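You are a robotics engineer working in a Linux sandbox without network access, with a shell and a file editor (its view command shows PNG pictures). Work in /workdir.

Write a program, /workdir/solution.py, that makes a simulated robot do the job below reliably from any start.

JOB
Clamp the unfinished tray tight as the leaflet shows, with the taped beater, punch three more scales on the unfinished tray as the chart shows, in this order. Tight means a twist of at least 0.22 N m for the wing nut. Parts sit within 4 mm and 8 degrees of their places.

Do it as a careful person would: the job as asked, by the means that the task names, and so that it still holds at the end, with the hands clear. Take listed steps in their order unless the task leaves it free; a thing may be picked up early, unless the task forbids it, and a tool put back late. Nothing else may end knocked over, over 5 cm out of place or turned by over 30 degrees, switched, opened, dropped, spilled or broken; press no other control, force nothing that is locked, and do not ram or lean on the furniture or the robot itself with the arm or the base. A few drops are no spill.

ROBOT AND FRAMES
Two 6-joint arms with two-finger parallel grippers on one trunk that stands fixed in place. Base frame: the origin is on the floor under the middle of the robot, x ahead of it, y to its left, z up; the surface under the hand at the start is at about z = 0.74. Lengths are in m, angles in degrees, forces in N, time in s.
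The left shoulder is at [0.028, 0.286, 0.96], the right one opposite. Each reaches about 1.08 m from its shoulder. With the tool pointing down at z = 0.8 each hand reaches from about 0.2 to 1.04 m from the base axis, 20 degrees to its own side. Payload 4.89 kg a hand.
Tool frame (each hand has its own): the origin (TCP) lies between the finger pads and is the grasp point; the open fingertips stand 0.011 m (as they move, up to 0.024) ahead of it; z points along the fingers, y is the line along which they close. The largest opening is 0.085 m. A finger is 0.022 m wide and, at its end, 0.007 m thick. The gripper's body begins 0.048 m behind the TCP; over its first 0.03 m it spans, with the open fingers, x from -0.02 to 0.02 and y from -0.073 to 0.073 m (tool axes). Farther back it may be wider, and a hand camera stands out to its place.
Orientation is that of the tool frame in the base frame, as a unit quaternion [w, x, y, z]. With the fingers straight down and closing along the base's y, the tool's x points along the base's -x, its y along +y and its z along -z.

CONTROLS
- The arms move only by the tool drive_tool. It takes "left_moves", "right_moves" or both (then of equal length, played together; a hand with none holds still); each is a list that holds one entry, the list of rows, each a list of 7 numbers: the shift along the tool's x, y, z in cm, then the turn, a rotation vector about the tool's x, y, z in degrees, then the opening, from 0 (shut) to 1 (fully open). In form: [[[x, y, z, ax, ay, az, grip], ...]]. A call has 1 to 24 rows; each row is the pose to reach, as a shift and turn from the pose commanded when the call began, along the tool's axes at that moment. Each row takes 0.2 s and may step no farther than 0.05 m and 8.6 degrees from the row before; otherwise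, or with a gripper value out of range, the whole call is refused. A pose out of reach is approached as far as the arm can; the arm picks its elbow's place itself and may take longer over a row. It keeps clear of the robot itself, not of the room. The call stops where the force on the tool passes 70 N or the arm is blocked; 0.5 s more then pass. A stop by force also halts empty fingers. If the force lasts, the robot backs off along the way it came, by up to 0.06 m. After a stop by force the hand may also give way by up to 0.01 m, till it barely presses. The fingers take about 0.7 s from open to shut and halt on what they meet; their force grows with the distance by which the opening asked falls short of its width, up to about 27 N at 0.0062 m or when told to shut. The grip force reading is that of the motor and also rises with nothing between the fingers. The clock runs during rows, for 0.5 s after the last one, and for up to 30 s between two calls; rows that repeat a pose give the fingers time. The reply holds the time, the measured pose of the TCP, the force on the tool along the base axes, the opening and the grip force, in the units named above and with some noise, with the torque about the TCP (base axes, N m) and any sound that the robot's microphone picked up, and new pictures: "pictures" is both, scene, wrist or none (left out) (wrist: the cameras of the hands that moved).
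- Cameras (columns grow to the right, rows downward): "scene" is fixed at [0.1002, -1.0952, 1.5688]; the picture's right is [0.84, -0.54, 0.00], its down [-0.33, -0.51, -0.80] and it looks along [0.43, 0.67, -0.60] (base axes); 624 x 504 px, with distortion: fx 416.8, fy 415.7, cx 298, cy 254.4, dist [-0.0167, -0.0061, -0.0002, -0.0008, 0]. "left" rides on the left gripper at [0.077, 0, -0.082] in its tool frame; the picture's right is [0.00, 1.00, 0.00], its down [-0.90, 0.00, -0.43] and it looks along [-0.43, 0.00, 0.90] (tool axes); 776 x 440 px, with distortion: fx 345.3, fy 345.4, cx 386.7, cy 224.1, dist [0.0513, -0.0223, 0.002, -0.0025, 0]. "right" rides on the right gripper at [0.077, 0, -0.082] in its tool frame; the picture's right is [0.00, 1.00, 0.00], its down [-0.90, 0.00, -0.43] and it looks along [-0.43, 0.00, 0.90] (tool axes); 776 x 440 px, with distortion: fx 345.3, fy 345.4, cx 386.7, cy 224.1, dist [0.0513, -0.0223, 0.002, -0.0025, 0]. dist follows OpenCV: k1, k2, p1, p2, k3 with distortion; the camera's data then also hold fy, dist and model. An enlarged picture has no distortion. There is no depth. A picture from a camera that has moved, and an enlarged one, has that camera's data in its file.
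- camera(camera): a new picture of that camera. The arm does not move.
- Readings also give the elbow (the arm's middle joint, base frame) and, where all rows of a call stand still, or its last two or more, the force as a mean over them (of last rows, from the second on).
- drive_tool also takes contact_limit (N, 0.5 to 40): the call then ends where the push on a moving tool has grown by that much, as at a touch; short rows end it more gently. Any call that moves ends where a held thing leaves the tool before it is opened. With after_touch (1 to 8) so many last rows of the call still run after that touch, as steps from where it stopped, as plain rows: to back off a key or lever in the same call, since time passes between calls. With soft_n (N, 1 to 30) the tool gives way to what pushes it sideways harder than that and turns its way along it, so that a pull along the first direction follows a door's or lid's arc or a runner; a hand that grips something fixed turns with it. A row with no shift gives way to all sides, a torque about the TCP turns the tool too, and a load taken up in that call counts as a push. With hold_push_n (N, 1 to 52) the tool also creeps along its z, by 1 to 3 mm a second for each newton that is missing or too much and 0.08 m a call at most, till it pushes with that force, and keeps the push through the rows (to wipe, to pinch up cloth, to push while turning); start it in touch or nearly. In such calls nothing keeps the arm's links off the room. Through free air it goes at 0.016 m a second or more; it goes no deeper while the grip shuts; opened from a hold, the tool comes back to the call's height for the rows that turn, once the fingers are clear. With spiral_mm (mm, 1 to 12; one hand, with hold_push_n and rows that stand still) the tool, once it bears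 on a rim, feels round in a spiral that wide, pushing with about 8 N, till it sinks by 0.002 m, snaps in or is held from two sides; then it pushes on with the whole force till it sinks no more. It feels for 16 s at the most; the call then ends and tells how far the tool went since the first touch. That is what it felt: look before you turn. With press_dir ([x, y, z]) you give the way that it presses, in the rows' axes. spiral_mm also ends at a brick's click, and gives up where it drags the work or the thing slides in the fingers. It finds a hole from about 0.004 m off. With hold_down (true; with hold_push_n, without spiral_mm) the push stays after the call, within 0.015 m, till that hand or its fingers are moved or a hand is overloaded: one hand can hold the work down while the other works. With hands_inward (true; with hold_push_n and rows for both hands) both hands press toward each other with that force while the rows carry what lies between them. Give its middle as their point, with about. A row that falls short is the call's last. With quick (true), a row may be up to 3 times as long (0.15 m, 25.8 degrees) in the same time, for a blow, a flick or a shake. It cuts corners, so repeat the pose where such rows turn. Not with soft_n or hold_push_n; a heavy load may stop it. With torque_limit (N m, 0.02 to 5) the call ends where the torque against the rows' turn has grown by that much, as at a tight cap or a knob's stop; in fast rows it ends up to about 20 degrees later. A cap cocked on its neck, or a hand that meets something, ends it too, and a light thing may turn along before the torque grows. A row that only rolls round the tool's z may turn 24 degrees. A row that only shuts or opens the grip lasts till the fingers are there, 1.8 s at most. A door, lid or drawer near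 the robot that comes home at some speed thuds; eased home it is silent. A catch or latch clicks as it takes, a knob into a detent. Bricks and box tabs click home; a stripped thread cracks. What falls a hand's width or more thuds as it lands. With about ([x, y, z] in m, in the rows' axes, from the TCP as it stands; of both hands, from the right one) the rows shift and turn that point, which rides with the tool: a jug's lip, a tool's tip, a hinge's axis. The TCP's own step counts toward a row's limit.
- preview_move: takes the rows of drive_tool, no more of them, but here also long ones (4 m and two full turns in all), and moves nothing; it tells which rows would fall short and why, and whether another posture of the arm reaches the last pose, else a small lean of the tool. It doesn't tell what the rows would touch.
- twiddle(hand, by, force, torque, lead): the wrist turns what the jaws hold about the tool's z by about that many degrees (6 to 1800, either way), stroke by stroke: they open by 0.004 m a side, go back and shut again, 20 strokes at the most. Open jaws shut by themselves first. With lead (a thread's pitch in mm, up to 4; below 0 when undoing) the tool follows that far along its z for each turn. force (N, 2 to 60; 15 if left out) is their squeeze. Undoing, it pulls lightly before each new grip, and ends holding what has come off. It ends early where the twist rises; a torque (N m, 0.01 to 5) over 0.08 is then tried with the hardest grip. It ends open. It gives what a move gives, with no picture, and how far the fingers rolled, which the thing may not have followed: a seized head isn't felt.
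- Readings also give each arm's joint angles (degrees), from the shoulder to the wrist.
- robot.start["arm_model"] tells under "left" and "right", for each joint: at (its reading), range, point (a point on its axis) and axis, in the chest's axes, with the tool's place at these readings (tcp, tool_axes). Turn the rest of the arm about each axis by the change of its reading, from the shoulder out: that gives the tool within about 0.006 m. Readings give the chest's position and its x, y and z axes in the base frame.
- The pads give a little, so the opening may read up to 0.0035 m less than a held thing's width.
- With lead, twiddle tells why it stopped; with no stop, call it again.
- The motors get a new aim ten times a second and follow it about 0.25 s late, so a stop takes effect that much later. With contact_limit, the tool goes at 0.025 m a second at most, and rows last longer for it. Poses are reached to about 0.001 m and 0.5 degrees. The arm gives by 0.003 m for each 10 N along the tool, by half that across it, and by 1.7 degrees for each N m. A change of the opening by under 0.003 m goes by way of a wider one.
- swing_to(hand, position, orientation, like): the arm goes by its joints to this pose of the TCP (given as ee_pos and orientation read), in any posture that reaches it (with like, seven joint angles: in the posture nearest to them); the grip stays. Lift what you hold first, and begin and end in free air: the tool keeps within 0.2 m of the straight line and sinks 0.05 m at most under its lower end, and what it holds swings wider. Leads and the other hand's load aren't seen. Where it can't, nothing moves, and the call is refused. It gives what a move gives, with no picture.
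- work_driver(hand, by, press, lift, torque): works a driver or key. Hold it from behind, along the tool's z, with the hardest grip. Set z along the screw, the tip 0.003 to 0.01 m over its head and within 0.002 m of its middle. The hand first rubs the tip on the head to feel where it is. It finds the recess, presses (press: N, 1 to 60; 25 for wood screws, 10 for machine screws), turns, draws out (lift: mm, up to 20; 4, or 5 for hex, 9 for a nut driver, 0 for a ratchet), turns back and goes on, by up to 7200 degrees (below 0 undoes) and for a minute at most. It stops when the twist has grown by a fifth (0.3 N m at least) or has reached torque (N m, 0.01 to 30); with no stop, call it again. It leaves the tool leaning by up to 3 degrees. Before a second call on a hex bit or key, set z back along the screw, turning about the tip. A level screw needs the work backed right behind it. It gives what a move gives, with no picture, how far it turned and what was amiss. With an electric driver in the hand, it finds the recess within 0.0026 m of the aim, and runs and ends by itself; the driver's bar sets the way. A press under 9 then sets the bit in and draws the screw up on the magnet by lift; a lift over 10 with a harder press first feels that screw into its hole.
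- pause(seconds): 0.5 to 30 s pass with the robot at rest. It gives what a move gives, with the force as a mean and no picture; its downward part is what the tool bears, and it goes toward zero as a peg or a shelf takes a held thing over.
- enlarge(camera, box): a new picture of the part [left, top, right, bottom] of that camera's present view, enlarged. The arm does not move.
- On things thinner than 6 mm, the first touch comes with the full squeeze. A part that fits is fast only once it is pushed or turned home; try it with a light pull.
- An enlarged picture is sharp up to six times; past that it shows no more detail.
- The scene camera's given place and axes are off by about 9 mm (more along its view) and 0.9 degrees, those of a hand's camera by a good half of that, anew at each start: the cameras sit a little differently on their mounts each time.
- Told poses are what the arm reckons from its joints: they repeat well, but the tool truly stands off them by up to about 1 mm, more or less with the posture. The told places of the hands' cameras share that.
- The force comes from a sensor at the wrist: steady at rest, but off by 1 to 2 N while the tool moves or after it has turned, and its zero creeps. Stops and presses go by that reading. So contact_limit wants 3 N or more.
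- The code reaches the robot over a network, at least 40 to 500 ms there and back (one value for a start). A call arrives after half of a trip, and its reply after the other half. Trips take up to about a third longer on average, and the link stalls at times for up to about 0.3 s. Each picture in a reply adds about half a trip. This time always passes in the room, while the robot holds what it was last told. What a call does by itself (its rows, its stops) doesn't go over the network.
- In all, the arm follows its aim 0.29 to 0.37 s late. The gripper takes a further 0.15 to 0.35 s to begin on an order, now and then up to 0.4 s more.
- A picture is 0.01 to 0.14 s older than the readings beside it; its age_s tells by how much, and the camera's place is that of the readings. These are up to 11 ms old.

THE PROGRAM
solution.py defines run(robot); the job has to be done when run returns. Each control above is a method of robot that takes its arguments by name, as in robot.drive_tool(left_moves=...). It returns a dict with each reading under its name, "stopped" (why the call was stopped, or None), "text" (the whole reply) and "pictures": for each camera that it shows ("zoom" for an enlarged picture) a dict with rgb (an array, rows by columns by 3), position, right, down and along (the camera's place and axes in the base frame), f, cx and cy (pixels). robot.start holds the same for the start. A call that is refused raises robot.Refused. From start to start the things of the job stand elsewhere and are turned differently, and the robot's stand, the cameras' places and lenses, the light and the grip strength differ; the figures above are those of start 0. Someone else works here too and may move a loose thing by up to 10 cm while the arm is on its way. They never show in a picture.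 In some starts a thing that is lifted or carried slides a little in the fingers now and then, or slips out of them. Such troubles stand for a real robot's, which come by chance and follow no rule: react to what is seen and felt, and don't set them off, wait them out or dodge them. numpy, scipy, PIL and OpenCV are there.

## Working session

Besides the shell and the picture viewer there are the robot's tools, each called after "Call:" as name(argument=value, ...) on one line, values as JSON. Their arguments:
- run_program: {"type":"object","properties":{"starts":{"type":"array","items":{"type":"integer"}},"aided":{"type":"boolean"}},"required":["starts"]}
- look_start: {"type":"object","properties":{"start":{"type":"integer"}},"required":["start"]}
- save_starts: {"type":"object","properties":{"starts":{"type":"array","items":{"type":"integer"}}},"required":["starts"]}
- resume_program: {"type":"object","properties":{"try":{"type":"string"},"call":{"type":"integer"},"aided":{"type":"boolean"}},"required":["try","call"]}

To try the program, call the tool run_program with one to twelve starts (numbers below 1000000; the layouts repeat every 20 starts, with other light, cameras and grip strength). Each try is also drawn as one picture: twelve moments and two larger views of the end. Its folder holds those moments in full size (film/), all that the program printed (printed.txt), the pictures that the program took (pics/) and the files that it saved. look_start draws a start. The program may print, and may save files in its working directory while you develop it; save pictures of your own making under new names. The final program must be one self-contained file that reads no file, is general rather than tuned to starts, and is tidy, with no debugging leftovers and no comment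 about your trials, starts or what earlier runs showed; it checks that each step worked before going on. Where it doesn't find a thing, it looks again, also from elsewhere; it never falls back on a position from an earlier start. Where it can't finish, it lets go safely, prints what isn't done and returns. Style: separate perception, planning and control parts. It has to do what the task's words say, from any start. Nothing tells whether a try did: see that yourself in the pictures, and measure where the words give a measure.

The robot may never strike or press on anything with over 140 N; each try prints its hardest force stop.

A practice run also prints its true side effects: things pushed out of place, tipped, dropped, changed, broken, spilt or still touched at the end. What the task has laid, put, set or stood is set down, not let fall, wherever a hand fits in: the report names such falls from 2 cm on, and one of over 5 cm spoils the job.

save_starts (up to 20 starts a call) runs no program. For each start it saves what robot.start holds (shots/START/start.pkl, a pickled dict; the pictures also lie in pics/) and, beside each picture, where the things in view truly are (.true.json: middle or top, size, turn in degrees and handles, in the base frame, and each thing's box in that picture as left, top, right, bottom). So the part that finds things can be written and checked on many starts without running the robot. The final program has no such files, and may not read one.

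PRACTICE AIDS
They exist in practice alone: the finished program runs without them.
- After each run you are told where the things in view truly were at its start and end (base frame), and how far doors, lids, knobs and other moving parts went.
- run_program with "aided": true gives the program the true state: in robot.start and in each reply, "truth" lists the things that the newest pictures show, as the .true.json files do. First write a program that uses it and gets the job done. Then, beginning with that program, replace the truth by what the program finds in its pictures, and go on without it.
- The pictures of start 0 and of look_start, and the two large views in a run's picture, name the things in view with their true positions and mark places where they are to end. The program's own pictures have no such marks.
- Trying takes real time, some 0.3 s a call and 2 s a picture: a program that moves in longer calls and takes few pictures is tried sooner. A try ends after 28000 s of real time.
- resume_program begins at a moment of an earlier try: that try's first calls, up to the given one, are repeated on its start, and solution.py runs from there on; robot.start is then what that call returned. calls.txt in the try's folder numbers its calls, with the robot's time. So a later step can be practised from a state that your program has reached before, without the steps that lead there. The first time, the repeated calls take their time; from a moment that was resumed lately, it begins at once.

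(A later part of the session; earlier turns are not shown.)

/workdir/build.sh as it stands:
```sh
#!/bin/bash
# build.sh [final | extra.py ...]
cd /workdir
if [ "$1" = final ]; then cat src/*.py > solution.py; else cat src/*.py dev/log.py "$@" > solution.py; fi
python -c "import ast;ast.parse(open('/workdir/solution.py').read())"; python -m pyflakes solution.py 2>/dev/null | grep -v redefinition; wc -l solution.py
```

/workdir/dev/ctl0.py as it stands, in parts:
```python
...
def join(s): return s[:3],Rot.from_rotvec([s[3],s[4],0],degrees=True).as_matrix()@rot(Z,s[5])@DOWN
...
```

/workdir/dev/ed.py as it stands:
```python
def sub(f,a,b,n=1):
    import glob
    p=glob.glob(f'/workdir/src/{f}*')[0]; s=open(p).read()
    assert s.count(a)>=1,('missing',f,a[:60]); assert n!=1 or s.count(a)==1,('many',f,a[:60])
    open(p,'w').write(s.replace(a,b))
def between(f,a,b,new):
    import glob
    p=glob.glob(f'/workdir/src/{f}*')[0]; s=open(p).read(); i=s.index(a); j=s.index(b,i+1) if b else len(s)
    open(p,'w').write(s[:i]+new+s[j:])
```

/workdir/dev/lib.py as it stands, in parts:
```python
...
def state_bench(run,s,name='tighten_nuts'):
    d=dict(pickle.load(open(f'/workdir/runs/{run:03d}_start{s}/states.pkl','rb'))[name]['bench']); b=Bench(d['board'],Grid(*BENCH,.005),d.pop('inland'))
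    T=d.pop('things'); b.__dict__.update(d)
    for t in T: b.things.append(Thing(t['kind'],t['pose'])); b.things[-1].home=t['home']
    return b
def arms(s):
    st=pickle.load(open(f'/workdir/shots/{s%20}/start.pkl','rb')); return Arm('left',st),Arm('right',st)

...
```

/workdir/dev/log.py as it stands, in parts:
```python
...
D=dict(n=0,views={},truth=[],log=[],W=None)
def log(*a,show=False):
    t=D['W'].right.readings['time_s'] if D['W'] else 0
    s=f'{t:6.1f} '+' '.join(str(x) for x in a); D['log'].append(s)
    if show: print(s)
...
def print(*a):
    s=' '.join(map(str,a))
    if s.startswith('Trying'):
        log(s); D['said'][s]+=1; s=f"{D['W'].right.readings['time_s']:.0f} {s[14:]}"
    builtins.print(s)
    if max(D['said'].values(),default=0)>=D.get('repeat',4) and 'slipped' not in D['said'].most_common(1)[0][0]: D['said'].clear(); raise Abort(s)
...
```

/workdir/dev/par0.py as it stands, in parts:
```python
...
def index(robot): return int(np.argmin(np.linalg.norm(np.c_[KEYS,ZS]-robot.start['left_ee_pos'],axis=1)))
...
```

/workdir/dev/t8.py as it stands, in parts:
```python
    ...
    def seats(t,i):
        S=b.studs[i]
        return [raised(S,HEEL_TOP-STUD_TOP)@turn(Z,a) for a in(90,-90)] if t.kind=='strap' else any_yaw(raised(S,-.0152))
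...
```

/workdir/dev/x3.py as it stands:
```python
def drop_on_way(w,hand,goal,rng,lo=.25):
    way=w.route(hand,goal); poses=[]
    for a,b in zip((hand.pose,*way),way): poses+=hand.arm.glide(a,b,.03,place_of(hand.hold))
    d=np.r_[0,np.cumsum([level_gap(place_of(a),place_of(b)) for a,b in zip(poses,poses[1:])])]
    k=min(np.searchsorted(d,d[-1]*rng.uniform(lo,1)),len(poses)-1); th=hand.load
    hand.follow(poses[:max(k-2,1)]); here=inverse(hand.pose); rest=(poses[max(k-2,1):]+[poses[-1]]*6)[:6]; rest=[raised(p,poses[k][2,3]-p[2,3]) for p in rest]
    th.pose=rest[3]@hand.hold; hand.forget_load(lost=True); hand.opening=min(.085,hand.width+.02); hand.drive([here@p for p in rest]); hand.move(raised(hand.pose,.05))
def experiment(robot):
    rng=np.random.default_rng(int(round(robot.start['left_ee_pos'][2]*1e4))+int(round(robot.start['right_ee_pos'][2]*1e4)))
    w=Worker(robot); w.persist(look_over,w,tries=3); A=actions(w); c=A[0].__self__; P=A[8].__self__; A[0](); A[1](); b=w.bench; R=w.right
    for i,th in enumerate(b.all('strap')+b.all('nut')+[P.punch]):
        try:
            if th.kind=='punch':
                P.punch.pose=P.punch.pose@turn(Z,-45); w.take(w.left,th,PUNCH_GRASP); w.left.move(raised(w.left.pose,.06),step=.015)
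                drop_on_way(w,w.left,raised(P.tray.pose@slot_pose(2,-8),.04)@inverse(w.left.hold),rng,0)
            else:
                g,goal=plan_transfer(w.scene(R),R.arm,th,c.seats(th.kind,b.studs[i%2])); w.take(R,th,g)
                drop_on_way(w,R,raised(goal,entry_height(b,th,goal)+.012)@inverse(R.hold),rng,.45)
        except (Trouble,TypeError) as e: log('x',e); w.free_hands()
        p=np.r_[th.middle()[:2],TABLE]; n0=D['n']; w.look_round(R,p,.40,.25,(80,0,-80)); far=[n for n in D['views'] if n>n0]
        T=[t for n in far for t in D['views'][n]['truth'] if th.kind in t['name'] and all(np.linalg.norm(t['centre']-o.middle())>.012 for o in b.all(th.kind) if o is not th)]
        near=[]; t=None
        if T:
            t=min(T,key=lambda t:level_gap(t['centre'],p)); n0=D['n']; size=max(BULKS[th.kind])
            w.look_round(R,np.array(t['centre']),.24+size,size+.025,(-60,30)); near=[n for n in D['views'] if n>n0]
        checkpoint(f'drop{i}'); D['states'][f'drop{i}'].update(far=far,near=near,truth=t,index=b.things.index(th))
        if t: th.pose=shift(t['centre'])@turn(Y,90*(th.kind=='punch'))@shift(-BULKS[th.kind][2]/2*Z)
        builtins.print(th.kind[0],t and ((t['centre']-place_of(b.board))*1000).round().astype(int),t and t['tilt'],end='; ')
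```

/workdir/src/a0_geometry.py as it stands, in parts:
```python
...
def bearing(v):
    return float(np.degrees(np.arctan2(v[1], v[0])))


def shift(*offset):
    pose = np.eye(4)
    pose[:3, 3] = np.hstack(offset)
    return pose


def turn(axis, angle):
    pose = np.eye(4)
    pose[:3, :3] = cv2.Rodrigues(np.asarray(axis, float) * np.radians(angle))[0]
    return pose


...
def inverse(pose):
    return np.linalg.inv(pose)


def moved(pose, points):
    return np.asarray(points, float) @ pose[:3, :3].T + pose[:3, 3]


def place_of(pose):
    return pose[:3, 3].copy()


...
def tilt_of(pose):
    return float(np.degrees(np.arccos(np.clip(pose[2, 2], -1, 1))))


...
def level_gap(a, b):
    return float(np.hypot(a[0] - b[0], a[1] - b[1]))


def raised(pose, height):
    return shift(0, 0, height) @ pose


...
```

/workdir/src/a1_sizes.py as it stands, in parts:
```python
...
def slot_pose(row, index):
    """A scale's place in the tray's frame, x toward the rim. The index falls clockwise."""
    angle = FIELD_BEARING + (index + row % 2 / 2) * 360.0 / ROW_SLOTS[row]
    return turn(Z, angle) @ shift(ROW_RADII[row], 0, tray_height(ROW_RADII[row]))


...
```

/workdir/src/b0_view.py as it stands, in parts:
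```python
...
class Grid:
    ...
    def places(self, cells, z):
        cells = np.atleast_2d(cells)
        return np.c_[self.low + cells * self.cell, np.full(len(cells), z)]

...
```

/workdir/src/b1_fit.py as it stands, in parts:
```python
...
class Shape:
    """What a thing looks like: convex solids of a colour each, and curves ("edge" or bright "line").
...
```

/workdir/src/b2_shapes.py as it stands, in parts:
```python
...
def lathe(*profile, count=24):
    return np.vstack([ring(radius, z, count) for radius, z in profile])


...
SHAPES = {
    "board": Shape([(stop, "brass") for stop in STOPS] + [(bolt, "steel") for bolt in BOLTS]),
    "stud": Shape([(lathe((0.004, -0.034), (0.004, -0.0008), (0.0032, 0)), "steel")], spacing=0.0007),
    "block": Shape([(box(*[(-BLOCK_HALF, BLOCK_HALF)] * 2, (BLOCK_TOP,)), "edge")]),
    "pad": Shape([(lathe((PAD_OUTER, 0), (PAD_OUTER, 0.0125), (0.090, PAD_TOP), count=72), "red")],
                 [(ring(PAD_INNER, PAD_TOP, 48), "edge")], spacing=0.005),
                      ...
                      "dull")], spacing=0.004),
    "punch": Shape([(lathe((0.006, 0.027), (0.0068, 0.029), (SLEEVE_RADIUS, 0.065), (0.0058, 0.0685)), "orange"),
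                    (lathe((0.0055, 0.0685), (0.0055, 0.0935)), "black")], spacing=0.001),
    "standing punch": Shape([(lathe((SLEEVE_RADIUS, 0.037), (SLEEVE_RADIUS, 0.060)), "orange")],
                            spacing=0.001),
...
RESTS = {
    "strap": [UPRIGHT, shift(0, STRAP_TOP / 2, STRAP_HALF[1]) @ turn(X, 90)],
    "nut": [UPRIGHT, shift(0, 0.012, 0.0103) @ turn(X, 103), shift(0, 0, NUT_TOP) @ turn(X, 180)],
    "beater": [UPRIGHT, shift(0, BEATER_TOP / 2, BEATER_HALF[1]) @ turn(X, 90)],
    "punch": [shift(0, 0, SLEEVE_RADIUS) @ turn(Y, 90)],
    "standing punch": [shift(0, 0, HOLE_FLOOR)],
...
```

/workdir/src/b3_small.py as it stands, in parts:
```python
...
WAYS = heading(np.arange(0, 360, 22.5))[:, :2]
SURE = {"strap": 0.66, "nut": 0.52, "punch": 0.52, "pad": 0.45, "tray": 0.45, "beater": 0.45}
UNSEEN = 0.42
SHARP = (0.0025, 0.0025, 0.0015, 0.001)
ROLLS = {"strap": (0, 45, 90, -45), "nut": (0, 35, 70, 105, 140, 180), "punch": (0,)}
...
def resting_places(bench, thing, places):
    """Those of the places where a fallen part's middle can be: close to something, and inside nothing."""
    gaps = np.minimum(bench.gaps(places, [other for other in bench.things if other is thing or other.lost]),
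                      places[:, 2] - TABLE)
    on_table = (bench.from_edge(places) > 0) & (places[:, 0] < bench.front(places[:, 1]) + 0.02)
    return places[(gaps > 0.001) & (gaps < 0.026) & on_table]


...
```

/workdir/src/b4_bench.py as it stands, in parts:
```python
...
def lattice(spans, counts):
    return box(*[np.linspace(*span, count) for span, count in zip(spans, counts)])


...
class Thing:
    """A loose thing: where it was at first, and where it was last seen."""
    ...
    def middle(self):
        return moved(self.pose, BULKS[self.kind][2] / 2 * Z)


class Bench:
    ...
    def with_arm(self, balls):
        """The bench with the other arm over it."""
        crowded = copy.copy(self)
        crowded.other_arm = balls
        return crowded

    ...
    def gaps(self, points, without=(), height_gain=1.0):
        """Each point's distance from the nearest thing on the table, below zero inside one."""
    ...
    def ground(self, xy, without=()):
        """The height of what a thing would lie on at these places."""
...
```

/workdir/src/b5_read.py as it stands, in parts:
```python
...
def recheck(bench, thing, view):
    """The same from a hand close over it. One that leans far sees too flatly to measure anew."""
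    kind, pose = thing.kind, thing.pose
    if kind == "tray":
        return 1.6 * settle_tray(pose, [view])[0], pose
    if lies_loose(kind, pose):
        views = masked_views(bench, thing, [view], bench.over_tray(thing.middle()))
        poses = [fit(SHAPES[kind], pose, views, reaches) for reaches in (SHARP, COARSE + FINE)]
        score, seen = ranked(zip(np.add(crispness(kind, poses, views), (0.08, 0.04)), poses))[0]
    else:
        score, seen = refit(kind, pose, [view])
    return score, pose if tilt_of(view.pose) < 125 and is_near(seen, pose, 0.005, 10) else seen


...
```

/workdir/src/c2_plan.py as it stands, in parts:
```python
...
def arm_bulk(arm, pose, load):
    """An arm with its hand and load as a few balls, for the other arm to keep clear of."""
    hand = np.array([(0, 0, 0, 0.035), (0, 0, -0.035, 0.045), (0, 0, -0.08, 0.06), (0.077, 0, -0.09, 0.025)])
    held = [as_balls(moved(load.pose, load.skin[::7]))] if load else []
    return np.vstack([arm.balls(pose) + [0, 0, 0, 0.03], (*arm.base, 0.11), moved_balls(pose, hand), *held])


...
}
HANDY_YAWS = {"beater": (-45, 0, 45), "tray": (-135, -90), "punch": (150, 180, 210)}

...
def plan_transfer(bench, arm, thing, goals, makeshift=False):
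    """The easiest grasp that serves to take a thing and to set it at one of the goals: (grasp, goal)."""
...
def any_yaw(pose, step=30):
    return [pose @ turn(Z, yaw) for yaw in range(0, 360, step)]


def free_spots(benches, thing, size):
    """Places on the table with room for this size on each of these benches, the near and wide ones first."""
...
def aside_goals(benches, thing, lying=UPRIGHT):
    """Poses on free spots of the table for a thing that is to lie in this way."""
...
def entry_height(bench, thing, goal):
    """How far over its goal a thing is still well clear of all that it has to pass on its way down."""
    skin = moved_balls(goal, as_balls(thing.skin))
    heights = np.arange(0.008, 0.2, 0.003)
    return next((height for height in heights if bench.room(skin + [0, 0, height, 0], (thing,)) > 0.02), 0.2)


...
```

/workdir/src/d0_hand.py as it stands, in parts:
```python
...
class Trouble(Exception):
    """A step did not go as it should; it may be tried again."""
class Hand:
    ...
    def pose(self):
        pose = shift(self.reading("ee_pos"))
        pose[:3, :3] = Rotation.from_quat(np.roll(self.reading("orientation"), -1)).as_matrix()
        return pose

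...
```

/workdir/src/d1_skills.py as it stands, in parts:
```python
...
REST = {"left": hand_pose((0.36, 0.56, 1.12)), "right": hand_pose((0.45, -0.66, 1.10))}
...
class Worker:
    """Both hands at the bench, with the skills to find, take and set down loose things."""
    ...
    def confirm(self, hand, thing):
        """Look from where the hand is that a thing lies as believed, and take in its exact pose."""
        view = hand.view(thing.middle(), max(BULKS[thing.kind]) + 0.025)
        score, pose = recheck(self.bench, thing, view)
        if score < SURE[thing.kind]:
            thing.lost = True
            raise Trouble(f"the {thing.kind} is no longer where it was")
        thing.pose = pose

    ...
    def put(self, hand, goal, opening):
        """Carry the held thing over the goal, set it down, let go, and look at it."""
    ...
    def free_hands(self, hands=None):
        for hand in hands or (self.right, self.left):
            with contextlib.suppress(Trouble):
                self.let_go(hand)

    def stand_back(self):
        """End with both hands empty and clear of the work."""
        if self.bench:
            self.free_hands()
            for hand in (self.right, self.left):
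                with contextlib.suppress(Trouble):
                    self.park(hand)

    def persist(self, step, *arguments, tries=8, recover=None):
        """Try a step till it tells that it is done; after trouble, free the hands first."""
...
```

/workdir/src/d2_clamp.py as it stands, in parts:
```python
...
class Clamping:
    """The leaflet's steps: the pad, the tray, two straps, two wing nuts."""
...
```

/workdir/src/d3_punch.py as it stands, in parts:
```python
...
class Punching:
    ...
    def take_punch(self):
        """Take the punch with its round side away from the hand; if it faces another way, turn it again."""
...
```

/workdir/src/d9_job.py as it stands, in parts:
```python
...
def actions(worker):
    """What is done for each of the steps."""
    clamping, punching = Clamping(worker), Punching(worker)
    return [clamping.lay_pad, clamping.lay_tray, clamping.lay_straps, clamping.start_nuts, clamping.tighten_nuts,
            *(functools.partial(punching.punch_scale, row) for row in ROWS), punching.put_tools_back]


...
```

View /workdir/view/a.png

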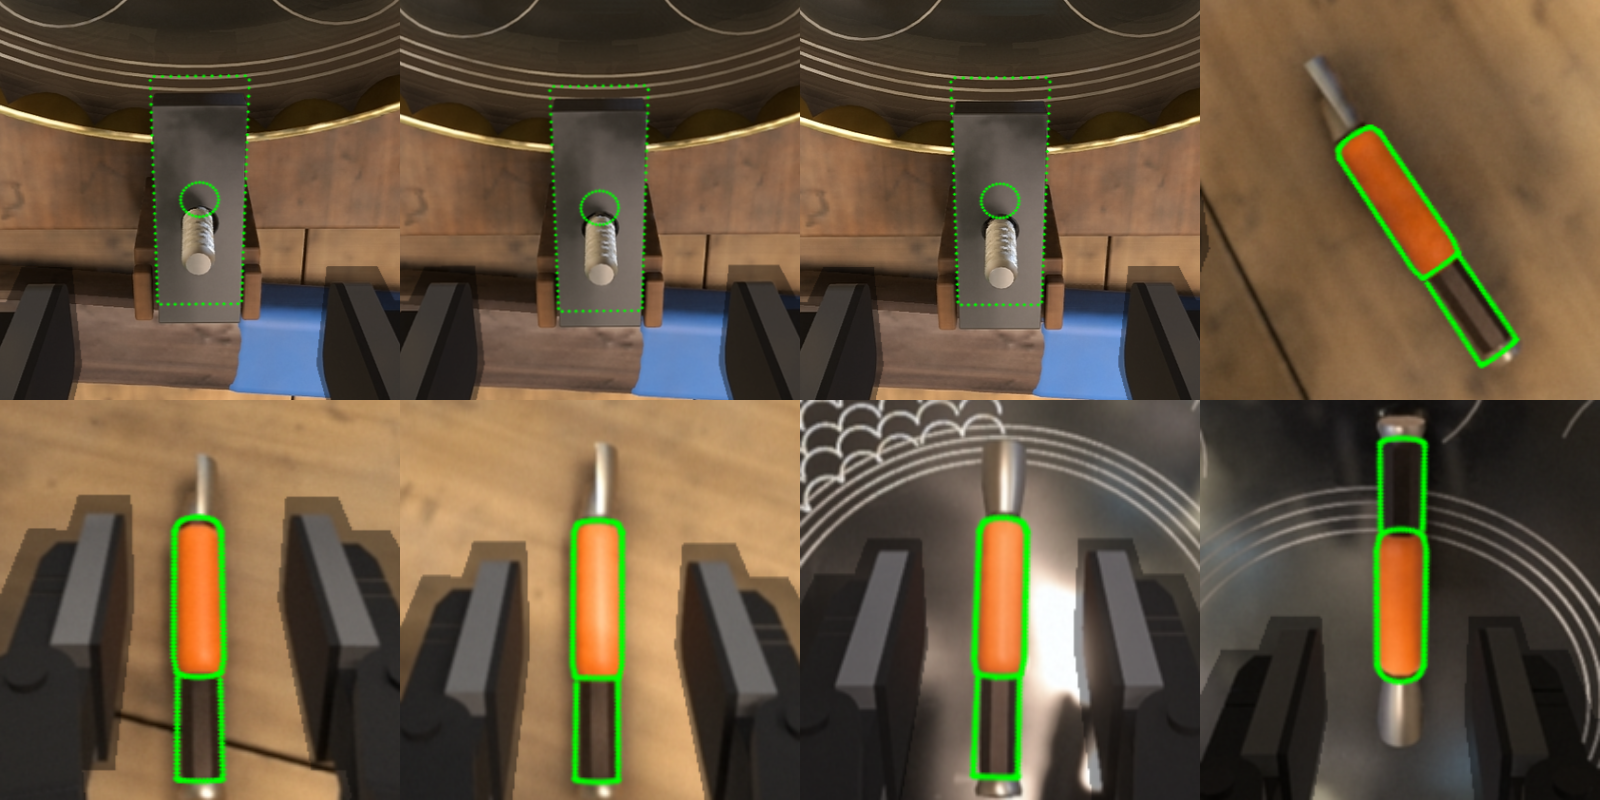

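```bash
cd /workdir/dev; python - <<'E'
from ed import *
between('b2','    "punch": Shape(','    "standing punch"','''    "punch": Shape([(lathe((0.006, 0.0245), (0.0067, 0.0265), (0.0064, 0.063), (0.0058, 0.066)), "orange"),
                    (lathe((0.0055, 0.066), (0.0055, 0.0915)), "black")], spacing=0.001),
''')
sub('b5','(0.08, 0.04)), poses))','(0.04, 0)), poses))')
sub('b3_small','SURE = {"strap": 0.66, "nut": 0.52, "punch": 0.52, "pad": 0.45, "tray": 0.45, "beater": 0.45}\nUNSEEN = 0.42\n','UNSEEN, LIKELY = 0.42, 0.45\nSURE = {"strap": 0.66, "nut": 0.52, "punch": 0.52, "pad": LIKELY, "tray": LIKELY, "beater": LIKELY}\n')
sub('d1','''        if score < SURE[thing.kind]:
            thing.lost = True''','''        if score < LIKELY:
            thing.lost = True''')
sub('b3_small','''    return places[(gaps > 0.001) & (gaps < 0.026) & on_table]''','''    on_stud = cdist(places[:, :2], [stud[:2, 3] for stud in bench.studs]).min(1) < 0.01
    return places[((gaps > 0.001) | on_stud) & (gaps < 0.026) & on_table]''')
E
cat > t27.py <<'E'
from lib import *
def chain(b,th,s):
    L,R=arms(s); sc={L:b.with_arm(arm_bulk(R,REST['right'],None)),R:b.with_arm(arm_bulk(L,REST['left'],None))}
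    class W: bench=b; right=None
    goals=any_yaw(th.home,45) if th.kind=='punch' else Clamping(W).seats(th.kind,b.studs[0]); o=[]
    for step in range(4):
        r=next((a for a in((L,R) if th.kind=='punch' else (R,)) if plan_transfer(sc[a],a,th,goals)),None)
        if r: o.append('HOME '+'LR'[r is R]); break
        rests=RESTS[th.kind]
        r=next(((a,pl) for up in (*rests[:2 if tilt_of(th.pose)>120 else 1],th.pose) for a in(R,L) for pl in [plan_transfer(sc[a],a,th,aside_goals([b],th,up),True)] if pl),None)
        if not r: o.append('STUCK'); break
        th.pose=r[1][1]; o.append('aside '+'LR'[r[0] is R]+f'{r[1][0].cost}')
    return o
def one(job):
    s,kind,seed=job; rng=np.random.default_rng(seed)
    b=state_bench(44,s); th=b.one(kind); th.held=True
    while 1:
        c=b.board[:2,3]+rng.uniform([-.19,-.25],[.25,.25]) if kind!='punch' else b.board[:2,3]+[.12,.11]+rng.normal(0,.055,2)
        tray=b.one('tray'); r=level_gap(c,place_of(tray.pose)); z=float(b.ground(c,(tray,) if r>.135 else ())); rest=RESTS[kind][rng.choice(len(RESTS[kind]),p={'nut':[.4,.5,.1],'strap':[.85,.15],'punch':[1]}[kind])]
        p=shift(c,z)@turn(Z,rng.uniform(0,360))@shift(-Thing(kind,rest).middle()[:2],0)@rest
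        pts=moved(p,lattice(((0,0),(0,0),(0,.096)),(1,1,9))) if kind=='punch' else moved(p,np.vstack([k for k,_ in SHAPES[kind].solids]))
        if b.gaps(pts).min()>(.005 if kind=='punch' else -.0015): break
    th.held=False; th.pose=p; t0=time.time(); o=chain(b,th,s)
    return kind,s,seed,(c-b.board[:2,3]).round(3),round(z,3),round(tilt_of(p)),round(bearing(p[:3,2 if kind=='punch' else 0])),o,round(time.time()-t0)
if __name__=='__main__':
    import multiprocessing as mp, collections
    J=[((0,2,5,9,13,15)[i%6],sys.argv[1],i) for i in range(int(sys.argv[2]))]
    with mp.Pool(2) as P: R=P.map(one,J,1)
    print(collections.Counter(' '.join(r[-2]) for r in R))
    for r in R:
        if 'HOME' not in r[-2][-1]: print(*r)
E
ls ../runs | grep 044_; export OMP_NUM_THREADS=1; time timeout 570 python t27.py punch 40
```

```text
044_start0
044_start1
044_start11
044_start13
044_start14
044_start15
044_start2
044_start4
044_start5
044_start6
044_start7
044_start9
Counter({'STUCK': 20, 'HOME L': 6, 'HOME R': 3, 'aside R0 aside R0 aside R0 aside R0': 2, 'aside R7 HOME R': 2, 'aside R2 HOME R': 1, 'aside R5 HOME R': 1, 'aside R0 HOME R': 1, 'aside R15 HOME R': 1, 'aside R0 HOME L': 1, 'aside L15 HOME L': 1, 'aside R7 HOME L': 1})
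punch 0 0 [0.091 0.13 ] 0.77 90 -97 ['STUCK'] 11
punch 2 1 [0.122 0.094] 0.74 90 94 ['STUCK'] 7
punch 5 2 [0.15  0.077] 0.74 90 67 ['STUCK'] 9
punch 9 3 [ 0.232 -0.031] 0.74 90 -150 ['aside R0', 'aside R0', 'aside R0', 'aside R0'] 18
punch 13 4 [0.015 0.171] 0.77 90 -141 ['STUCK'] 7
punch 0 6 [0.13  0.051] 0.74 90 -77 ['STUCK'] 8
punch 2 7 [0.117 0.116] 0.74 90 89 ['STUCK'] 8
punch 13 10 [0.106 0.117] 0.77 90 -57 ['STUCK'] 8
punch 9 15 [0.131 0.122] 0.74 90 83 ['STUCK'] 8
punch 13 16 [0.087 0.145] 0.77 90 125 ['STUCK'] 7
punch 9 21 [0.108 0.156] 0.77 90 -118 ['aside R0', 'aside R0', 'aside R0', 'aside R0'] 17
punch 15 23 [ 0.144 -0.007] 0.74 90 78 ['STUCK'] 7
punch 0 24 [0.05  0.163] 0.77 90 148 ['STUCK'] 5
punch 2 25 [0.173 0.096] 0.74 90 -165 ['STUCK'] 4
punch 9 27 [0.103 0.1  ] 0.77 90 124 ['STUCK'] 6
punch 13 28 [0.143 0.085] 0.74 90 -65 ['STUCK'] 8
punch 15 29 [0.098 0.113] 0.77 90 95 ['STUCK'] 9
punch 0 30 [0.147 0.116] 0.74 90 -84 ['STUCK'] 6
punch 9 33 [0.142 0.079] 0.74 90 92 ['STUCK'] 7
punch 15 35 [0.057 0.152] 0.77 90 -19 ['STUCK'] 6
punch 0 36 [0.071 0.119] 0.77 90 147 ['STUCK'] 6
punch 9 39 [0.086 0.133] 0.77 90 -123 ['STUCK'] 10
real	2m8.809s
user	4m7.406s
sys	0m0.175s
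```

```bash
cd /workdir/dev; cat > t28.py <<'E'
from lib import *
def one(s):
    b=state_bench(44,s); th=b.one('punch'); L,R=arms(s); sc={L:b.with_arm(arm_bulk(R,REST['right'],None)),R:b.with_arm(arm_bulk(L,REST['left'],None))}
    th.pose=b.board@shift(0,0,.055)@RESTS['punch'][0]; out=f'{s} B {b.board[:2,3].round(2)}\n'; S=free_spots([b],th,.048); seen=[]
    for sp in S:
        if any(level_gap(place_of(sp),q)<.13 for q in seen) or len(seen)>4: continue
        seen.append(place_of(sp)); out+=f'  {(sp-b.board)[:2,3].round(2)} '
        for yaw in range(0,360,45):
            th.pose=sp@turn(Z,yaw)@shift(-.048,0,0)@RESTS['punch'][0]
            out+=f'{yaw}:'+''.join(n for n,a in(('L',L),('R',R)) if plan_transfer(sc[a],a,th,any_yaw(th.home,45)))+' '
        out+='\n'
    return out
import multiprocessing as mp
with mp.Pool(2) as P: print(*P.map(one,[9,0,5,13],1),sep='')
E
export OMP_NUM_THREADS=1; time timeout 570 python t28.py
```

```text
9 B [ 0.56 -0.13]
  [ 0.23 -0.13] 0: 45: 90:LR 135: 180: 225:R 270:R 315:R 
  [ 0.17 -0.34] 0:R 45:R 90:R 135:R 180:R 225:R 270:R 315:R 
  [ 0.02 -0.37] 0:R 45:R 90:R 135:LR 180:R 225:R 270:R 315:R 
  [ 0.08 -0.49] 0:R 45:R 90:R 135:R 180:R 225:R 270:R 315:R 
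  [-0.07 -0.49] 0:R 45:R 90:R 135:R 180:R 225:R 270:R 315:R 
0 B [ 0.46 -0.13]
  [ 0.24 -0.1 ] 0:R 45:R 90:LR 135:R 180:L 225:R 270:R 315:R 
  [ 0.21 -0.31] 0:R 45:R 90:LR 135:LR 180:R 225:R 270:R 315:R 
  [ 0.03 -0.37] 0:R 45:R 90:LR 135:LR 180:R 225:R 270:R 315:R 
  [ 0.15 -0.43] 0:R 45:R 90:R 135:R 180:R 225:R 270:R 315:R 
  [-0.09 -0.43] 0:R 45:R 90:LR 135: 180: 225:R 270:R 315:R 
5 B [ 0.5  -0.18]
  [ 0.23 -0.17] 0:R 45:R 90:LR 135:R 180:R 225:R 270:R 315:R 
  [ 0.2  -0.32] 0:R 45:R 90:R 135:R 180:R 225:R 270:R 315:R 
  [ 0.05 -0.35] 0:R 45:R 90:R 135:R 180:R 225:R 270:R 315:R 
  [0.26 0.04] 0:R 45:R 90:LR 135:LR 180:L 225:LR 270:R 315:R 
  [-0.07 -0.41] 0:R 45:R 90:R 135:R 180:R 225:R 270:R 315:R 
13 B [ 0.45 -0.13]
  [ 0.25 -0.13] 0:R 45:R 90:LR 135:R 180:L 225:R 270:R 315:R 
  [ 0.22 -0.31] 0:R 45:R 90:LR 135:LR 180:R 225:R 270:R 315:R 
  [ 0.04 -0.37] 0:R 45:R 90:LR 135:LR 180:R 225:R 270:R 315:R 
  [ 0.16 -0.43] 0:R 45:R 90:R 135:R 180:R 225:R 270:R 315:R 
  [-0.02 -0.49] 0:R 45:R 90:R 135:R 180:R 225:R 270:R 315:R 

real	2m48.778s
user	5m31.705s
sys	0m0.148s
```

```bash
cd /workdir/dev; python - <<'E'
from ed import *
sub('c2','"punch": (150, 180, 210)','"punch": (90, -90)')
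s=open('x3.py').read(); s=s[:s.index('def experiment')]
s+='''def experiment(robot):
    rng=np.random.default_rng(int(robot.start['pictures']['scene']['rgb'].astype(int).sum()))
    w=Worker(robot); w.persist(look_over,w,tries=3); A=actions(w); P=A[8].__self__; put=Worker.put; D['repeat']=5
    def bad(w,hand,goal,opening):
        th=hand.load
        if th.kind in('strap','nut') and goal[2,3]>.81 and not hasattr(th,'was'):
            th.was=1; drop_on_way(w,hand,raised(goal,entry_height(w.bench,th,goal)+.012)@inverse(hand.hold),rng,.2); raise Trouble('slipped*')
        return put(w,hand,goal,opening)
    Worker.put=bad; A[0](); A[1]()
    for a in A[2:4]:
        try: a()
        except Trouble as e: print('FAILED',e); w.free_hands()
    try:
        for k in range(2):
            w.persist(lambda:(w.persist(P.house_punch),P.take_punch()),recover=P.put_tools_down)
            try: drop_on_way(w,w.left,raised(P.tray.pose@slot_pose(2,-8),.04)@inverse(w.left.hold),rng,0.25)
            except Trouble as e: log('x',e)
            log('DROP punch',show=True)
        w.persist(P.house_punch)
    except Trouble as e: print('FAILED',e)
    w.stand_back()
'''
open('x4.py','w').write(s)
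E
cd ..; ./build.sh dev/x4.py
```

```text
2582 solution.py
```

Call:
run_program(starts=[60,66,67,69,70,71,72,73], aided=true)

```text
start 60: the program ran to its end; ended at 1381 s after 529 calls; force stops 0; side effects: none; picture: runs/047_start60/film.png
truly, at the start (base frame, m): ring pad middle [0.689, -0.206, 0.747], turned -168.0 degrees; unfinished tray middle [0.706, -0.603, 0.761], turned 170.0 degrees; clamp strap middle [0.312, -0.109, 0.746], turned 55.0 degrees; clamp strap middle [0.43, -0.456, 0.746], turned -36.0 degrees; wing nut middle [0.288, -0.004, 0.753], turned -156.0 degrees; wing nut middle [0.29, -0.404, 0.753], turned -140.0 degrees; taped beater middle [0.53, 0.135, 0.755], turned -3.0 degrees; orange punch middle [0.639, 0.03, 0.796], turned 0.0 degrees; clamping leaflet middle [0.916, -0.116, 0.873], turned -90.0 degrees
truly, at the end (base frame, m): ring pad middle [0.456, -0.129, 0.777], turned -166.0 degrees; unfinished tray middle [0.455, -0.13, 0.805], turned -87.0 degrees; clamp strap middle [0.455, 0.048, 0.832], turned 90.0 degrees; clamp strap middle [0.456, -0.308, 0.832], turned -90.0 degrees; wing nut middle [0.455, 0.049, 0.858], turned 150.0 degrees; wing nut middle [0.46, -0.59, 0.748], turned -130.0 degrees; taped beater middle [0.53, 0.135, 0.755], turned -3.0 degrees
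truly, parts that move: light switch rocker turns from -7 (shut) to 7 (open) degrees: 7 at the start, 7 to 7 on the way, 7 at the end
246 slipped*.
386 slipped*.
503 slipped*.
606 slipped*.
658 the fingers did not close on the nut as they should.
717 the fingers did not close on the nut as they should.
777 the fingers did not close on the nut as they should.
845 the nut slipped out of the fingers.
910 the nut slipped out of the fingers.
979 the nut slipped out of the fingers.
FAILED it did not work in several tries
1102.5 DROP punch
1288.4 DROP punch
1381.4 end calls 529 cpu 337

start 66: the program ran to its end; ended at 733 s after 238 calls; force stops 0; side effects: none; picture: runs/047_start66/film.png
truly, at the start (base frame, m): ring pad middle [0.611, -0.135, 0.747], turned -169.0 degrees; unfinished tray middle [0.606, -0.553, 0.761], turned -1.0 degrees; clamp strap middle [0.266, 0.054, 0.746], turned 89.0 degrees; clamp strap middle [0.256, -0.152, 0.746], turned -132.0 degrees; wing nut middle [0.241, 0.139, 0.753], turned -39.0 degrees; wing nut middle [0.36, -0.362, 0.753], turned -7.0 degrees; taped beater middle [0.392, 0.229, 0.755], turned -1.0 degrees; orange punch middle [0.589, 0.08, 0.796], turned 0.0 degrees; clamping leaflet middle [0.841, -0.055, 0.873], turned -92.0 degrees
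truly, at the end (base frame, m): ring pad middle [0.406, -0.08, 0.777], turned -169.0 degrees; unfinished tray middle [0.406, -0.079, 0.805], turned -92.0 degrees; clamp strap middle [0.61, -0.231, 0.746], turned 90.0 degrees; clamp strap middle [0.558, -0.042, 0.746], turned 13.0 degrees; wing nut middle [0.241, 0.139, 0.753], turned -39.0 degrees; wing nut middle [0.36, -0.362, 0.753], turned -7.0 degrees; taped beater middle [0.392, 0.229, 0.755], turned -1.0 degrees; orange punch middle [0.589, 0.08, 0.796], turned 0.0 degrees; clamping leaflet middle [0.841, -0.055, 0.873], turned -92.0 degrees
truly, parts that move: light switch rocker turns from -7 (shut) to 7 (open) degrees: 7 at the start, 7 to 7 on the way, 7 at the end
115 the pad slipped out of the fingers.
328 slipped*.
463 the strap slipped out of the fingers.
569 the strap slipped out of the fingers.
722 there is no way to take the strap.
733 there is no way to take the strap.
733 there is no way to take the strap.
733 there is no way to take the strap.
733 there is no way to take the strap.
 732.8 ABORT
 732.8 end calls 238 cpu 244

start 67: the program ran to its end; ended at 2431 s after 795 calls; force stops 0; side effects: wing nut on the floor; picture: runs/047_start67/film.png
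truly, at the start (base frame, m): ring pad middle [0.677, -0.089, 0.747], turned -70.0 degrees; unfinished tray middle [0.629, -0.572, 0.761], turned -153.0 degrees; clamp strap middle [0.291, 0.023, 0.746], turned -90.0 degrees; clamp strap middle [0.281, -0.15, 0.746], turned -34.0 degrees; wing nut middle [0.296, 0.118, 0.753], turned 125.0 degrees; wing nut middle [0.373, -0.381, 0.753], turned 102.0 degrees; taped beater middle [0.521, 0.182, 0.755], turned -14.0 degrees; orange punch middle [0.639, 0.08, 0.796], turned 0.0 degrees; clamping leaflet middle [0.92, -0.104, 0.873], turned -88.0 degrees
truly, at the end (base frame, m): ring pad middle [0.454, -0.08, 0.777], turned -69.0 degrees; unfinished tray middle [0.455, -0.079, 0.805], turned -92.0 degrees; clamp strap middle [0.455, 0.099, 0.832], turned -90.0 degrees; clamp strap middle [0.455, -0.26, 0.832], turned 90.0 degrees; wing nut middle [0.228, 0.285, 0.013], turned -134.0 degrees; wing nut middle [0.373, -0.381, 0.753], turned 102.0 degrees; taped beater middle [0.521, 0.182, 0.755], turned -14.0 degrees
truly, parts that move: light switch rocker turns from -7 (shut) to 7 (open) degrees: 7 at the start, 7 to 7 on the way, 7 at the end
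151 the strap slipped out of the fingers.
381 slipped*.
500 slipped*.
607 slipped*.
981 the nut is nowhere to be seen.
1338 the nut is nowhere to be seen.
1715 the nut is nowhere to be seen.
2078 the nut is nowhere to be seen.
2430 the nut is nowhere to be seen.
2430.4 ABORT
2430.4 end calls 795 cpu 681

start 69: the program ran to its end; ended at 2490 s after 1101 calls; force stops 0; side effects: none; picture: runs/047_start69/film.png
truly, at the start (base frame, m): ring pad middle [0.772, -0.169, 0.747], turned 14.0 degrees; unfinished tray middle [0.792, -0.557, 0.761], turned -144.0 degrees; clamp strap middle [0.518, -0.408, 0.746], turned 141.0 degrees; clamp strap middle [0.425, -0.388, 0.746], turned 179.0 degrees; wing nut middle [0.393, -0.143, 0.753], turned -111.0 degrees; wing nut middle [0.379, -0.334, 0.753], turned 161.0 degrees; taped beater middle [0.644, 0.138, 0.755], turned 168.0 degrees; orange punch middle [0.739, 0.03, 0.796], turned 0.0 degrees
truly, at the end (base frame, m): ring pad middle [0.555, -0.13, 0.777], turned 14.0 degrees; unfinished tray middle [0.555, -0.13, 0.805], turned -89.0 degrees; clamp strap middle [0.555, -0.309, 0.832], turned 90.0 degrees; clamp strap middle [0.556, 0.048, 0.832], turned -90.0 degrees; wing nut middle [0.555, -0.309, 0.858], turned -90.0 degrees; wing nut middle [0.555, 0.049, 0.858], turned 120.0 degrees; taped beater middle [0.644, 0.138, 0.755], turned 168.0 degrees
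truly, parts that move: light switch rocker turns from -7 (shut) to 7 (open) degrees: 7 at the start, 7 to 7 on the way, 7 at the end
110 the pad slipped out of the fingers.
170 the nut is no longer where it was.
356 slipped*.
435 the strap slipped out of the fingers.
547 slipped*.
685 slipped*.
775 slipped*.
1162 the punch does not come to face the right way.
1336 the punch does not come to face the right way.
1373.4 DROP punch
1510 the punch does not go down into its place.
1704 the punch does not go down into its place.
1982 the punch does not come to face the right way.
2118 the punch does not go down into its place.
2304 the punch does not come to face the right way.
2387.8 DROP punch
2490.4 end calls 1101 cpu 379

start 70: the program ran to its end; ended at 1426 s after 529 calls; force stops 0; side effects: none; picture: runs/047_start70/film.png
truly, at the start (base frame, m): ring pad middle [0.688, -0.345, 0.747], turned -95.0 degrees; unfinished tray middle [0.75, -0.693, 0.761], turned -165.0 degrees; clamp strap middle [0.285, -0.216, 0.746], turned 39.0 degrees; clamp strap middle [0.284, -0.293, 0.746], turned -18.0 degrees; wing nut middle [0.309, -0.132, 0.753], turned 91.0 degrees; wing nut middle [0.372, -0.528, 0.753], turned 5.0 degrees; taped beater middle [0.477, 0.047, 0.755], turned -5.0 degrees; orange punch middle [0.639, -0.07, 0.796], turned 0.0 degrees
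truly, at the end (base frame, m): ring pad middle [0.455, -0.23, 0.777], turned -107.0 degrees; unfinished tray middle [0.455, -0.229, 0.805], turned -92.0 degrees; clamp strap middle [0.456, -0.409, 0.832], turned -90.0 degrees; clamp strap middle [0.455, -0.051, 0.832], turned 90.0 degrees; wing nut middle [0.455, -0.051, 0.858], turned 120.0 degrees; wing nut middle [0.455, -0.409, 0.858], turned 60.0 degrees; taped beater middle [0.477, 0.047, 0.755], turned -5.0 degrees
truly, parts that move: light switch rocker turns from -7 (shut) to 7 (open) degrees: 7 at the start, 7 to 7 on the way, 7 at the end
103 the pad is no longer where it was.
147 the pad slipped out of the fingers.
220 the nut slipped out of the fingers.
586 slipped*.
698 slipped*.
816 slipped*.
910 slipped*.
1027.0 DROP punch
1101 the punch slipped out of the fingers.
1227 the punch slipped out of the fingers.
1328.6 DROP punch
1426.0 end calls 529 cpu 329

start 71: the program ran to its end; ended at 960 s after 321 calls; force stops 0; side effects: none; picture: runs/047_start71/film.png
truly, at the start (base frame, m): ring pad middle [0.668, -0.36, 0.747], turned 142.0 degrees; unfinished tray middle [0.578, -0.804, 0.761], turned -59.0 degrees; clamp strap middle [0.327, -0.508, 0.746], turned 165.0 degrees; clamp strap middle [0.303, -0.264, 0.746], turned 93.0 degrees; wing nut middle [0.29, 0.014, 0.753], turned 82.0 degrees; wing nut middle [0.434, -0.53, 0.753], turned 174.0 degrees; taped beater middle [0.515, 0.047, 0.755], turned 5.0 degrees; orange punch middle [0.639, -0.07, 0.796], turned 0.0 degrees
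truly, at the end (base frame, m): unfinished tray middle [0.453, -0.229, 0.805], turned -91.0 degrees; clamp strap middle [0.455, -0.409, 0.832], turned 90.0 degrees; clamp strap middle [0.455, -0.052, 0.832], turned 90.0 degrees; wing nut middle [0.543, -0.571, 0.748], turned -55.0 degrees; wing nut middle [0.434, -0.53, 0.753], turned 174.0 degrees; taped beater middle [0.515, 0.047, 0.755], turned 5.0 degrees
truly, parts that move: light switch rocker turns from -7 (shut) to 7 (open) degrees: 7 at the start, 7 to 7 on the way, 7 at the end
234 slipped*.
348 the strap slipped out of the fingers.
463 slipped*.
553 the nut slipped out of the fingers.
615 the fingers did not close on the nut as they should.
688 the fingers did not close on the nut as they should.
757 the nut slipped out of the fingers.
823 the fingers did not close on the nut as they should.
891 the fingers did not close on the nut as they should.
960 the fingers did not close on the nut as they should.
 959.6 ABORT
 959.6 end calls 321 cpu 252

start 72: the program ran to its end; ended at 2604 s after 785 calls; force stops 3, the hardest at 71 N; side effects: bench punch tipped; picture: runs/047_start72/film.png
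truly, at the start (base frame, m): ring pad middle [0.794, -0.092, 0.747], turned -71.0 degrees; unfinished tray middle [0.866, -0.556, 0.761], turned -145.0 degrees; clamp strap middle [0.409, -0.212, 0.746], turned 165.0 degrees; clamp strap middle [0.407, -0.107, 0.746], turned 129.0 degrees; wing nut middle [0.406, 0.024, 0.753], turned 84.0 degrees; wing nut middle [0.391, -0.301, 0.753], turned -14.0 degrees; taped beater middle [0.663, 0.21, 0.755], turned 1.0 degrees; orange punch middle [0.739, 0.08, 0.796], turned 0.0 degrees
truly, at the end (base frame, m): ring pad middle [0.556, -0.08, 0.777], turned -69.0 degrees; unfinished tray middle [0.555, -0.079, 0.805], turned -89.0 degrees; clamp strap middle [0.554, 0.1, 0.832], turned 90.0 degrees; clamp strap middle [0.556, -0.259, 0.832], turned 90.0 degrees; wing nut middle [0.641, -0.412, 0.748], turned 68.0 degrees; wing nut middle [0.391, -0.301, 0.753], turned -14.0 degrees; taped beater middle [0.663, 0.21, 0.755], turned 1.0 degrees; orange punch middle [0.826, -0.045, 0.747], turned -144.0 degrees; clamping leaflet middle [1.031, -0.069, 0.873], turned -90.0 degrees; light switch rocker middle [1.134, 0.0, 1.193], turned to 7.0 degrees (shut -7.0, open 7.0)
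truly, parts that move: light switch rocker turns from -7 (shut) to 7 (open) degrees: 7 at the start, 7 to 7 on the way, 7 at the end
358 slipped*.
490 the strap has turned in the fingers.
710 slipped*.
838 slipped*.
956 the fingers did not close on the nut as they should.
1012 the nut is no longer where it was.
1085 the fingers did not close on the nut as they should.
1207 the fingers did not close on the nut as they should.
1260 the nut is no longer where it was.
1383 the fingers did not close on the nut as they should.
FAILED it did not work in several tries
1436.2 DROP punch
1538 the punch is no longer where it was.
1645 the punch does not go down into its place.
1883 the punch does not go down into its place.
2174 the punch does not go down into its place.
2506 the punch does not go down into its place.
2603.8 ABORT
2603.8 end calls 785 cpu 438

start 73: the program ran to its end; ended at 1074 s after 439 calls; force stops 0; side effects: none; picture: runs/047_start73/film.png
truly, at the start (base frame, m): ring pad middle [0.698, -0.252, 0.747], turned 85.0 degrees; unfinished tray middle [0.758, -0.577, 0.761], turned -81.0 degrees; clamp strap middle [0.283, -0.02, 0.746], turned 38.0 degrees; clamp strap middle [0.307, -0.371, 0.746], turned 32.0 degrees; wing nut middle [0.295, 0.118, 0.753], turned 107.0 degrees; wing nut middle [0.43, -0.437, 0.753], turned 95.0 degrees; taped beater middle [0.43, 0.19, 0.755], turned 178.0 degrees; orange punch middle [0.639, 0.03, 0.796], turned 0.0 degrees
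truly, at the end (base frame, m): ring pad middle [0.455, -0.13, 0.777], turned 87.0 degrees; unfinished tray middle [0.454, -0.131, 0.805], turned -90.0 degrees; clamp strap middle [0.455, 0.049, 0.832], turned 90.0 degrees; clamp strap middle [0.456, -0.308, 0.832], turned -90.0 degrees; wing nut middle [0.455, 0.049, 0.858], turned 120.0 degrees; wing nut middle [0.455, -0.309, 0.858], turned 90.0 degrees; taped beater middle [0.43, 0.191, 0.755], turned 177.0 degrees
truly, parts that move: light switch rocker turns from -7 (shut) to 7 (open) degrees: 7 at the start, 7 to 7 on the way, 7 at the end
253 slipped*.
369 slipped*.
508 slipped*.
646 slipped*.
 778.7 DROP punch
 946.3 DROP punch
1074.0 end calls 439 cpu 218
```

```bash
cd /workdir; L(){ awk -v a=$2 -v b=$3 '$1+0>=a && $1+0<=b' runs/$1/log.txt | grep -v "checkpoint\|cands\| search \|contact_limit" | cut -c1-150; }; declare -f L > dev/L.sh; L 047_start60 640 850; echo; L 047_start71 530 690; echo; L 047_start72 940 1090
```

```text
 649.7  confirm 239 nut 0.60 (348.9,-374.5,752.6 y-16.4 t106.5) err[-0.1 -0.6  0.8] yaw0.6 tilt 106.5/103 
 654.1   touch False left [-0.1  0.1  0.1] F [ 0.3 -0.5 -0.1]
 657.8 take 243 nut (336.9,-422.0,766.7 y63.0 t124.6) w 0.0636 cost 0 !the fingers did not close on the nut as they should
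 657.8 Trying again: the fingers did not close on the nut as they should.
 696.2  inspect 257 nut 0.80 (349.3,-372.8,752.2 y-16.5 t104.9) err[0.3 1.1 0.8] yaw0.5 tilt 104.9/103 
 709.3  confirm 259 nut 0.91 (349.3,-372.8,752.2 y-16.5 t104.9) err[0.3 1.1 0.8] yaw0.5 tilt 104.9/103 
 713.7   touch False left [-0.3 -0.3  0.4] F [ 0.4  0.2 -0.3]
 717.0 take 263 nut (338.1,-417.3,768.3 y-115.0 t129.4) w 0.0641 cost 0 !the fingers did not close on the nut as they should
 717.0 Trying again: the fingers did not close on the nut as they should.
 758.4  inspect 278 nut 0.78 (349.3,-373.0,752.7 y-16.2 t105.9) err[0.3 0.9 1.1] yaw0.8 tilt 105.9/103 
 769.0  confirm 280 nut 0.68 (349.0,-373.4,752.7 y-16.4 t105.9) err[-0.   0.5  1.1] yaw0.6 tilt 105.9/103 
 773.4   touch False left [-0.1  0.4 -0. ] F [ 0.2 -0.7  0.3]
 777.1 take 284 nut (344.3,-396.9,768.8 y-107.8 t167.8) w 0.0636 cost 0 !the fingers did not close on the nut as they should
 777.1 Trying again: the fingers did not close on the nut as they should.
 817.2  inspect 299 nut 0.82 (344.1,-365.2,752.5 y-42.5 t106.4) err[-0.2  1.1  0.7] yaw-0.5 tilt 106.4/103 
 834.1  confirm 301 nut 0.90 (344.0,-364.8,752.5 y-42.3 t106.4) err[-0.2  1.5  0.7] yaw-0.3 tilt 106.4/103 
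 838.5   touch False left [ 1.   0.5 -0.2] F [ 0.2 -0.3  0.8]
 840.7 take 304 nut (332.6,-375.4,768.3 y-133.4 t168.4) w 0.0451 cost 0 
 840.7    call 305 [] stopped in row 5 (right hand): the held thing left the tool; the commanded pose is now the measured one 
 844.9 Trying again: the nut slipped out of the fingers.

 536.7  confirm 181 nut 0.87 (410.5,-35.8,770.0 y113.6 t0.0) err[ 0.5 -0.8  0.2] yaw-0.4 tilt 0.0/0 
 541.7   touch False left [ 0.1 -0.   0. ] F [ 0.1 -0.3  0.1]
 543.4 take 184 nut (400.9,-13.7,805.7 y113.7 t160.1) w 0.006 cost 7 
 550.8    call 187 []  ['heard: thud']
 552.7 put 187 (610.0,-590.0,740.0 y135.0 t0.0) !the nut slipped out of the fingers
 552.7 Trying again: the nut slipped out of the fingers.
 591.1  inspect 202 nut 0.85 (524.2,-570.6,752.2 y160.0 t104.7) err[-0.  -0.6  0.8] yaw0.0 tilt 104.7/103 
 606.6  confirm 205 nut 0.52 (524.5,-569.7,752.2 y159.5 t104.7) err[0.3 0.1 0.8] yaw-0.5 tilt 104.7/103 
 611.6   touch False left [-0.2 -0.3 -0.5] F [0.2 0.2 0.1]
 615.4 take 209 nut (537.3,-529.8,768.2 y-117.3 t134.6) w 0.0636 cost 0 !the fingers did not close on the nut as they should
 615.4 Trying again: the fingers did not close on the nut as they should.
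 659.0  inspect 224 nut 0.80 (524.0,-570.5,752.8 y160.0 t105.5) err[-0.2 -0.6  1.3] yaw-0.0 tilt 105.5/103 
 679.4  confirm 228 nut 0.84 (524.0,-570.5,752.8 y160.0 t105.5) err[-0.2 -0.6  1.3] yaw-0.0 tilt 105.5/103 
 684.4   touch False left [-0.2 -0.2 -0.7] F [ 0.  -0.1 -0.1]
 688.4 take 232 nut (533.1,-538.5,769.6 y65.9 t149.2) w 0.064 cost 0 !the fingers did not close on the nut as they should
 688.4 Trying again: the fingers did not close on the nut as they should.

 945.3  confirm 294 nut 0.86 (644.9,-86.8,806.7 y-132.3 t106.1) err[ 0.1 -0.6  0. ] yaw-0.3 tilt 106.1/103 
 951.0   touch False left [-0.1 -0.7 -0.1] F [-0.6  0.7  0.9]
 955.6 take 298 nut (617.4,-59.5,823.1 y143.8 t139.4) w 0.0633 cost 0 !the fingers did not close on the nut as they should
 955.6 Trying again: the fingers did not close on the nut as they should.
 996.8  inspect 312 nut 0.72 (644.9,-87.5,807.1 y-131.4 t105.9) err[ 0.  -0.4  0.5] yaw-0.4 tilt 105.9/103 
1012.0  confirm 314 nut 0.44 (644.9,-87.5,807.1 y-131.4 t105.9) err[ 0.  -0.4  0.5] yaw-0.4 tilt 105.9/103 !the nut is no longer where it was
1012.0 take 314 nut (583.7,-25.2,857.4 y-32.4 t129.4) w 0.0633 cost 0 !the nut is no longer where it was
1012.0 Trying again: the nut is no longer where it was.
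1060.5  inspect 329 nut 0.72 (644.8,-87.5,806.7 y-131.6 t105.8) err[-0.  -0.4  0.1] yaw-0.6 tilt 105.8/103 
1074.8  confirm 331 nut 0.52 (643.9,-86.5,806.7 y-131.0 t105.8) err[-1.   0.5  0.1] yaw0.0 tilt 105.8/103 
1080.5   touch False left [ 0.5  0.1 -0. ] F [-0.1 -0.3 -0.6]
1085.3 take 335 nut (622.3,-64.6,823.7 y-37.7 t154.3) w 0.064 cost 0 !the fingers did not close on the nut as they should
1085.3 Trying again: the fingers did not close on the nut as they should.
```

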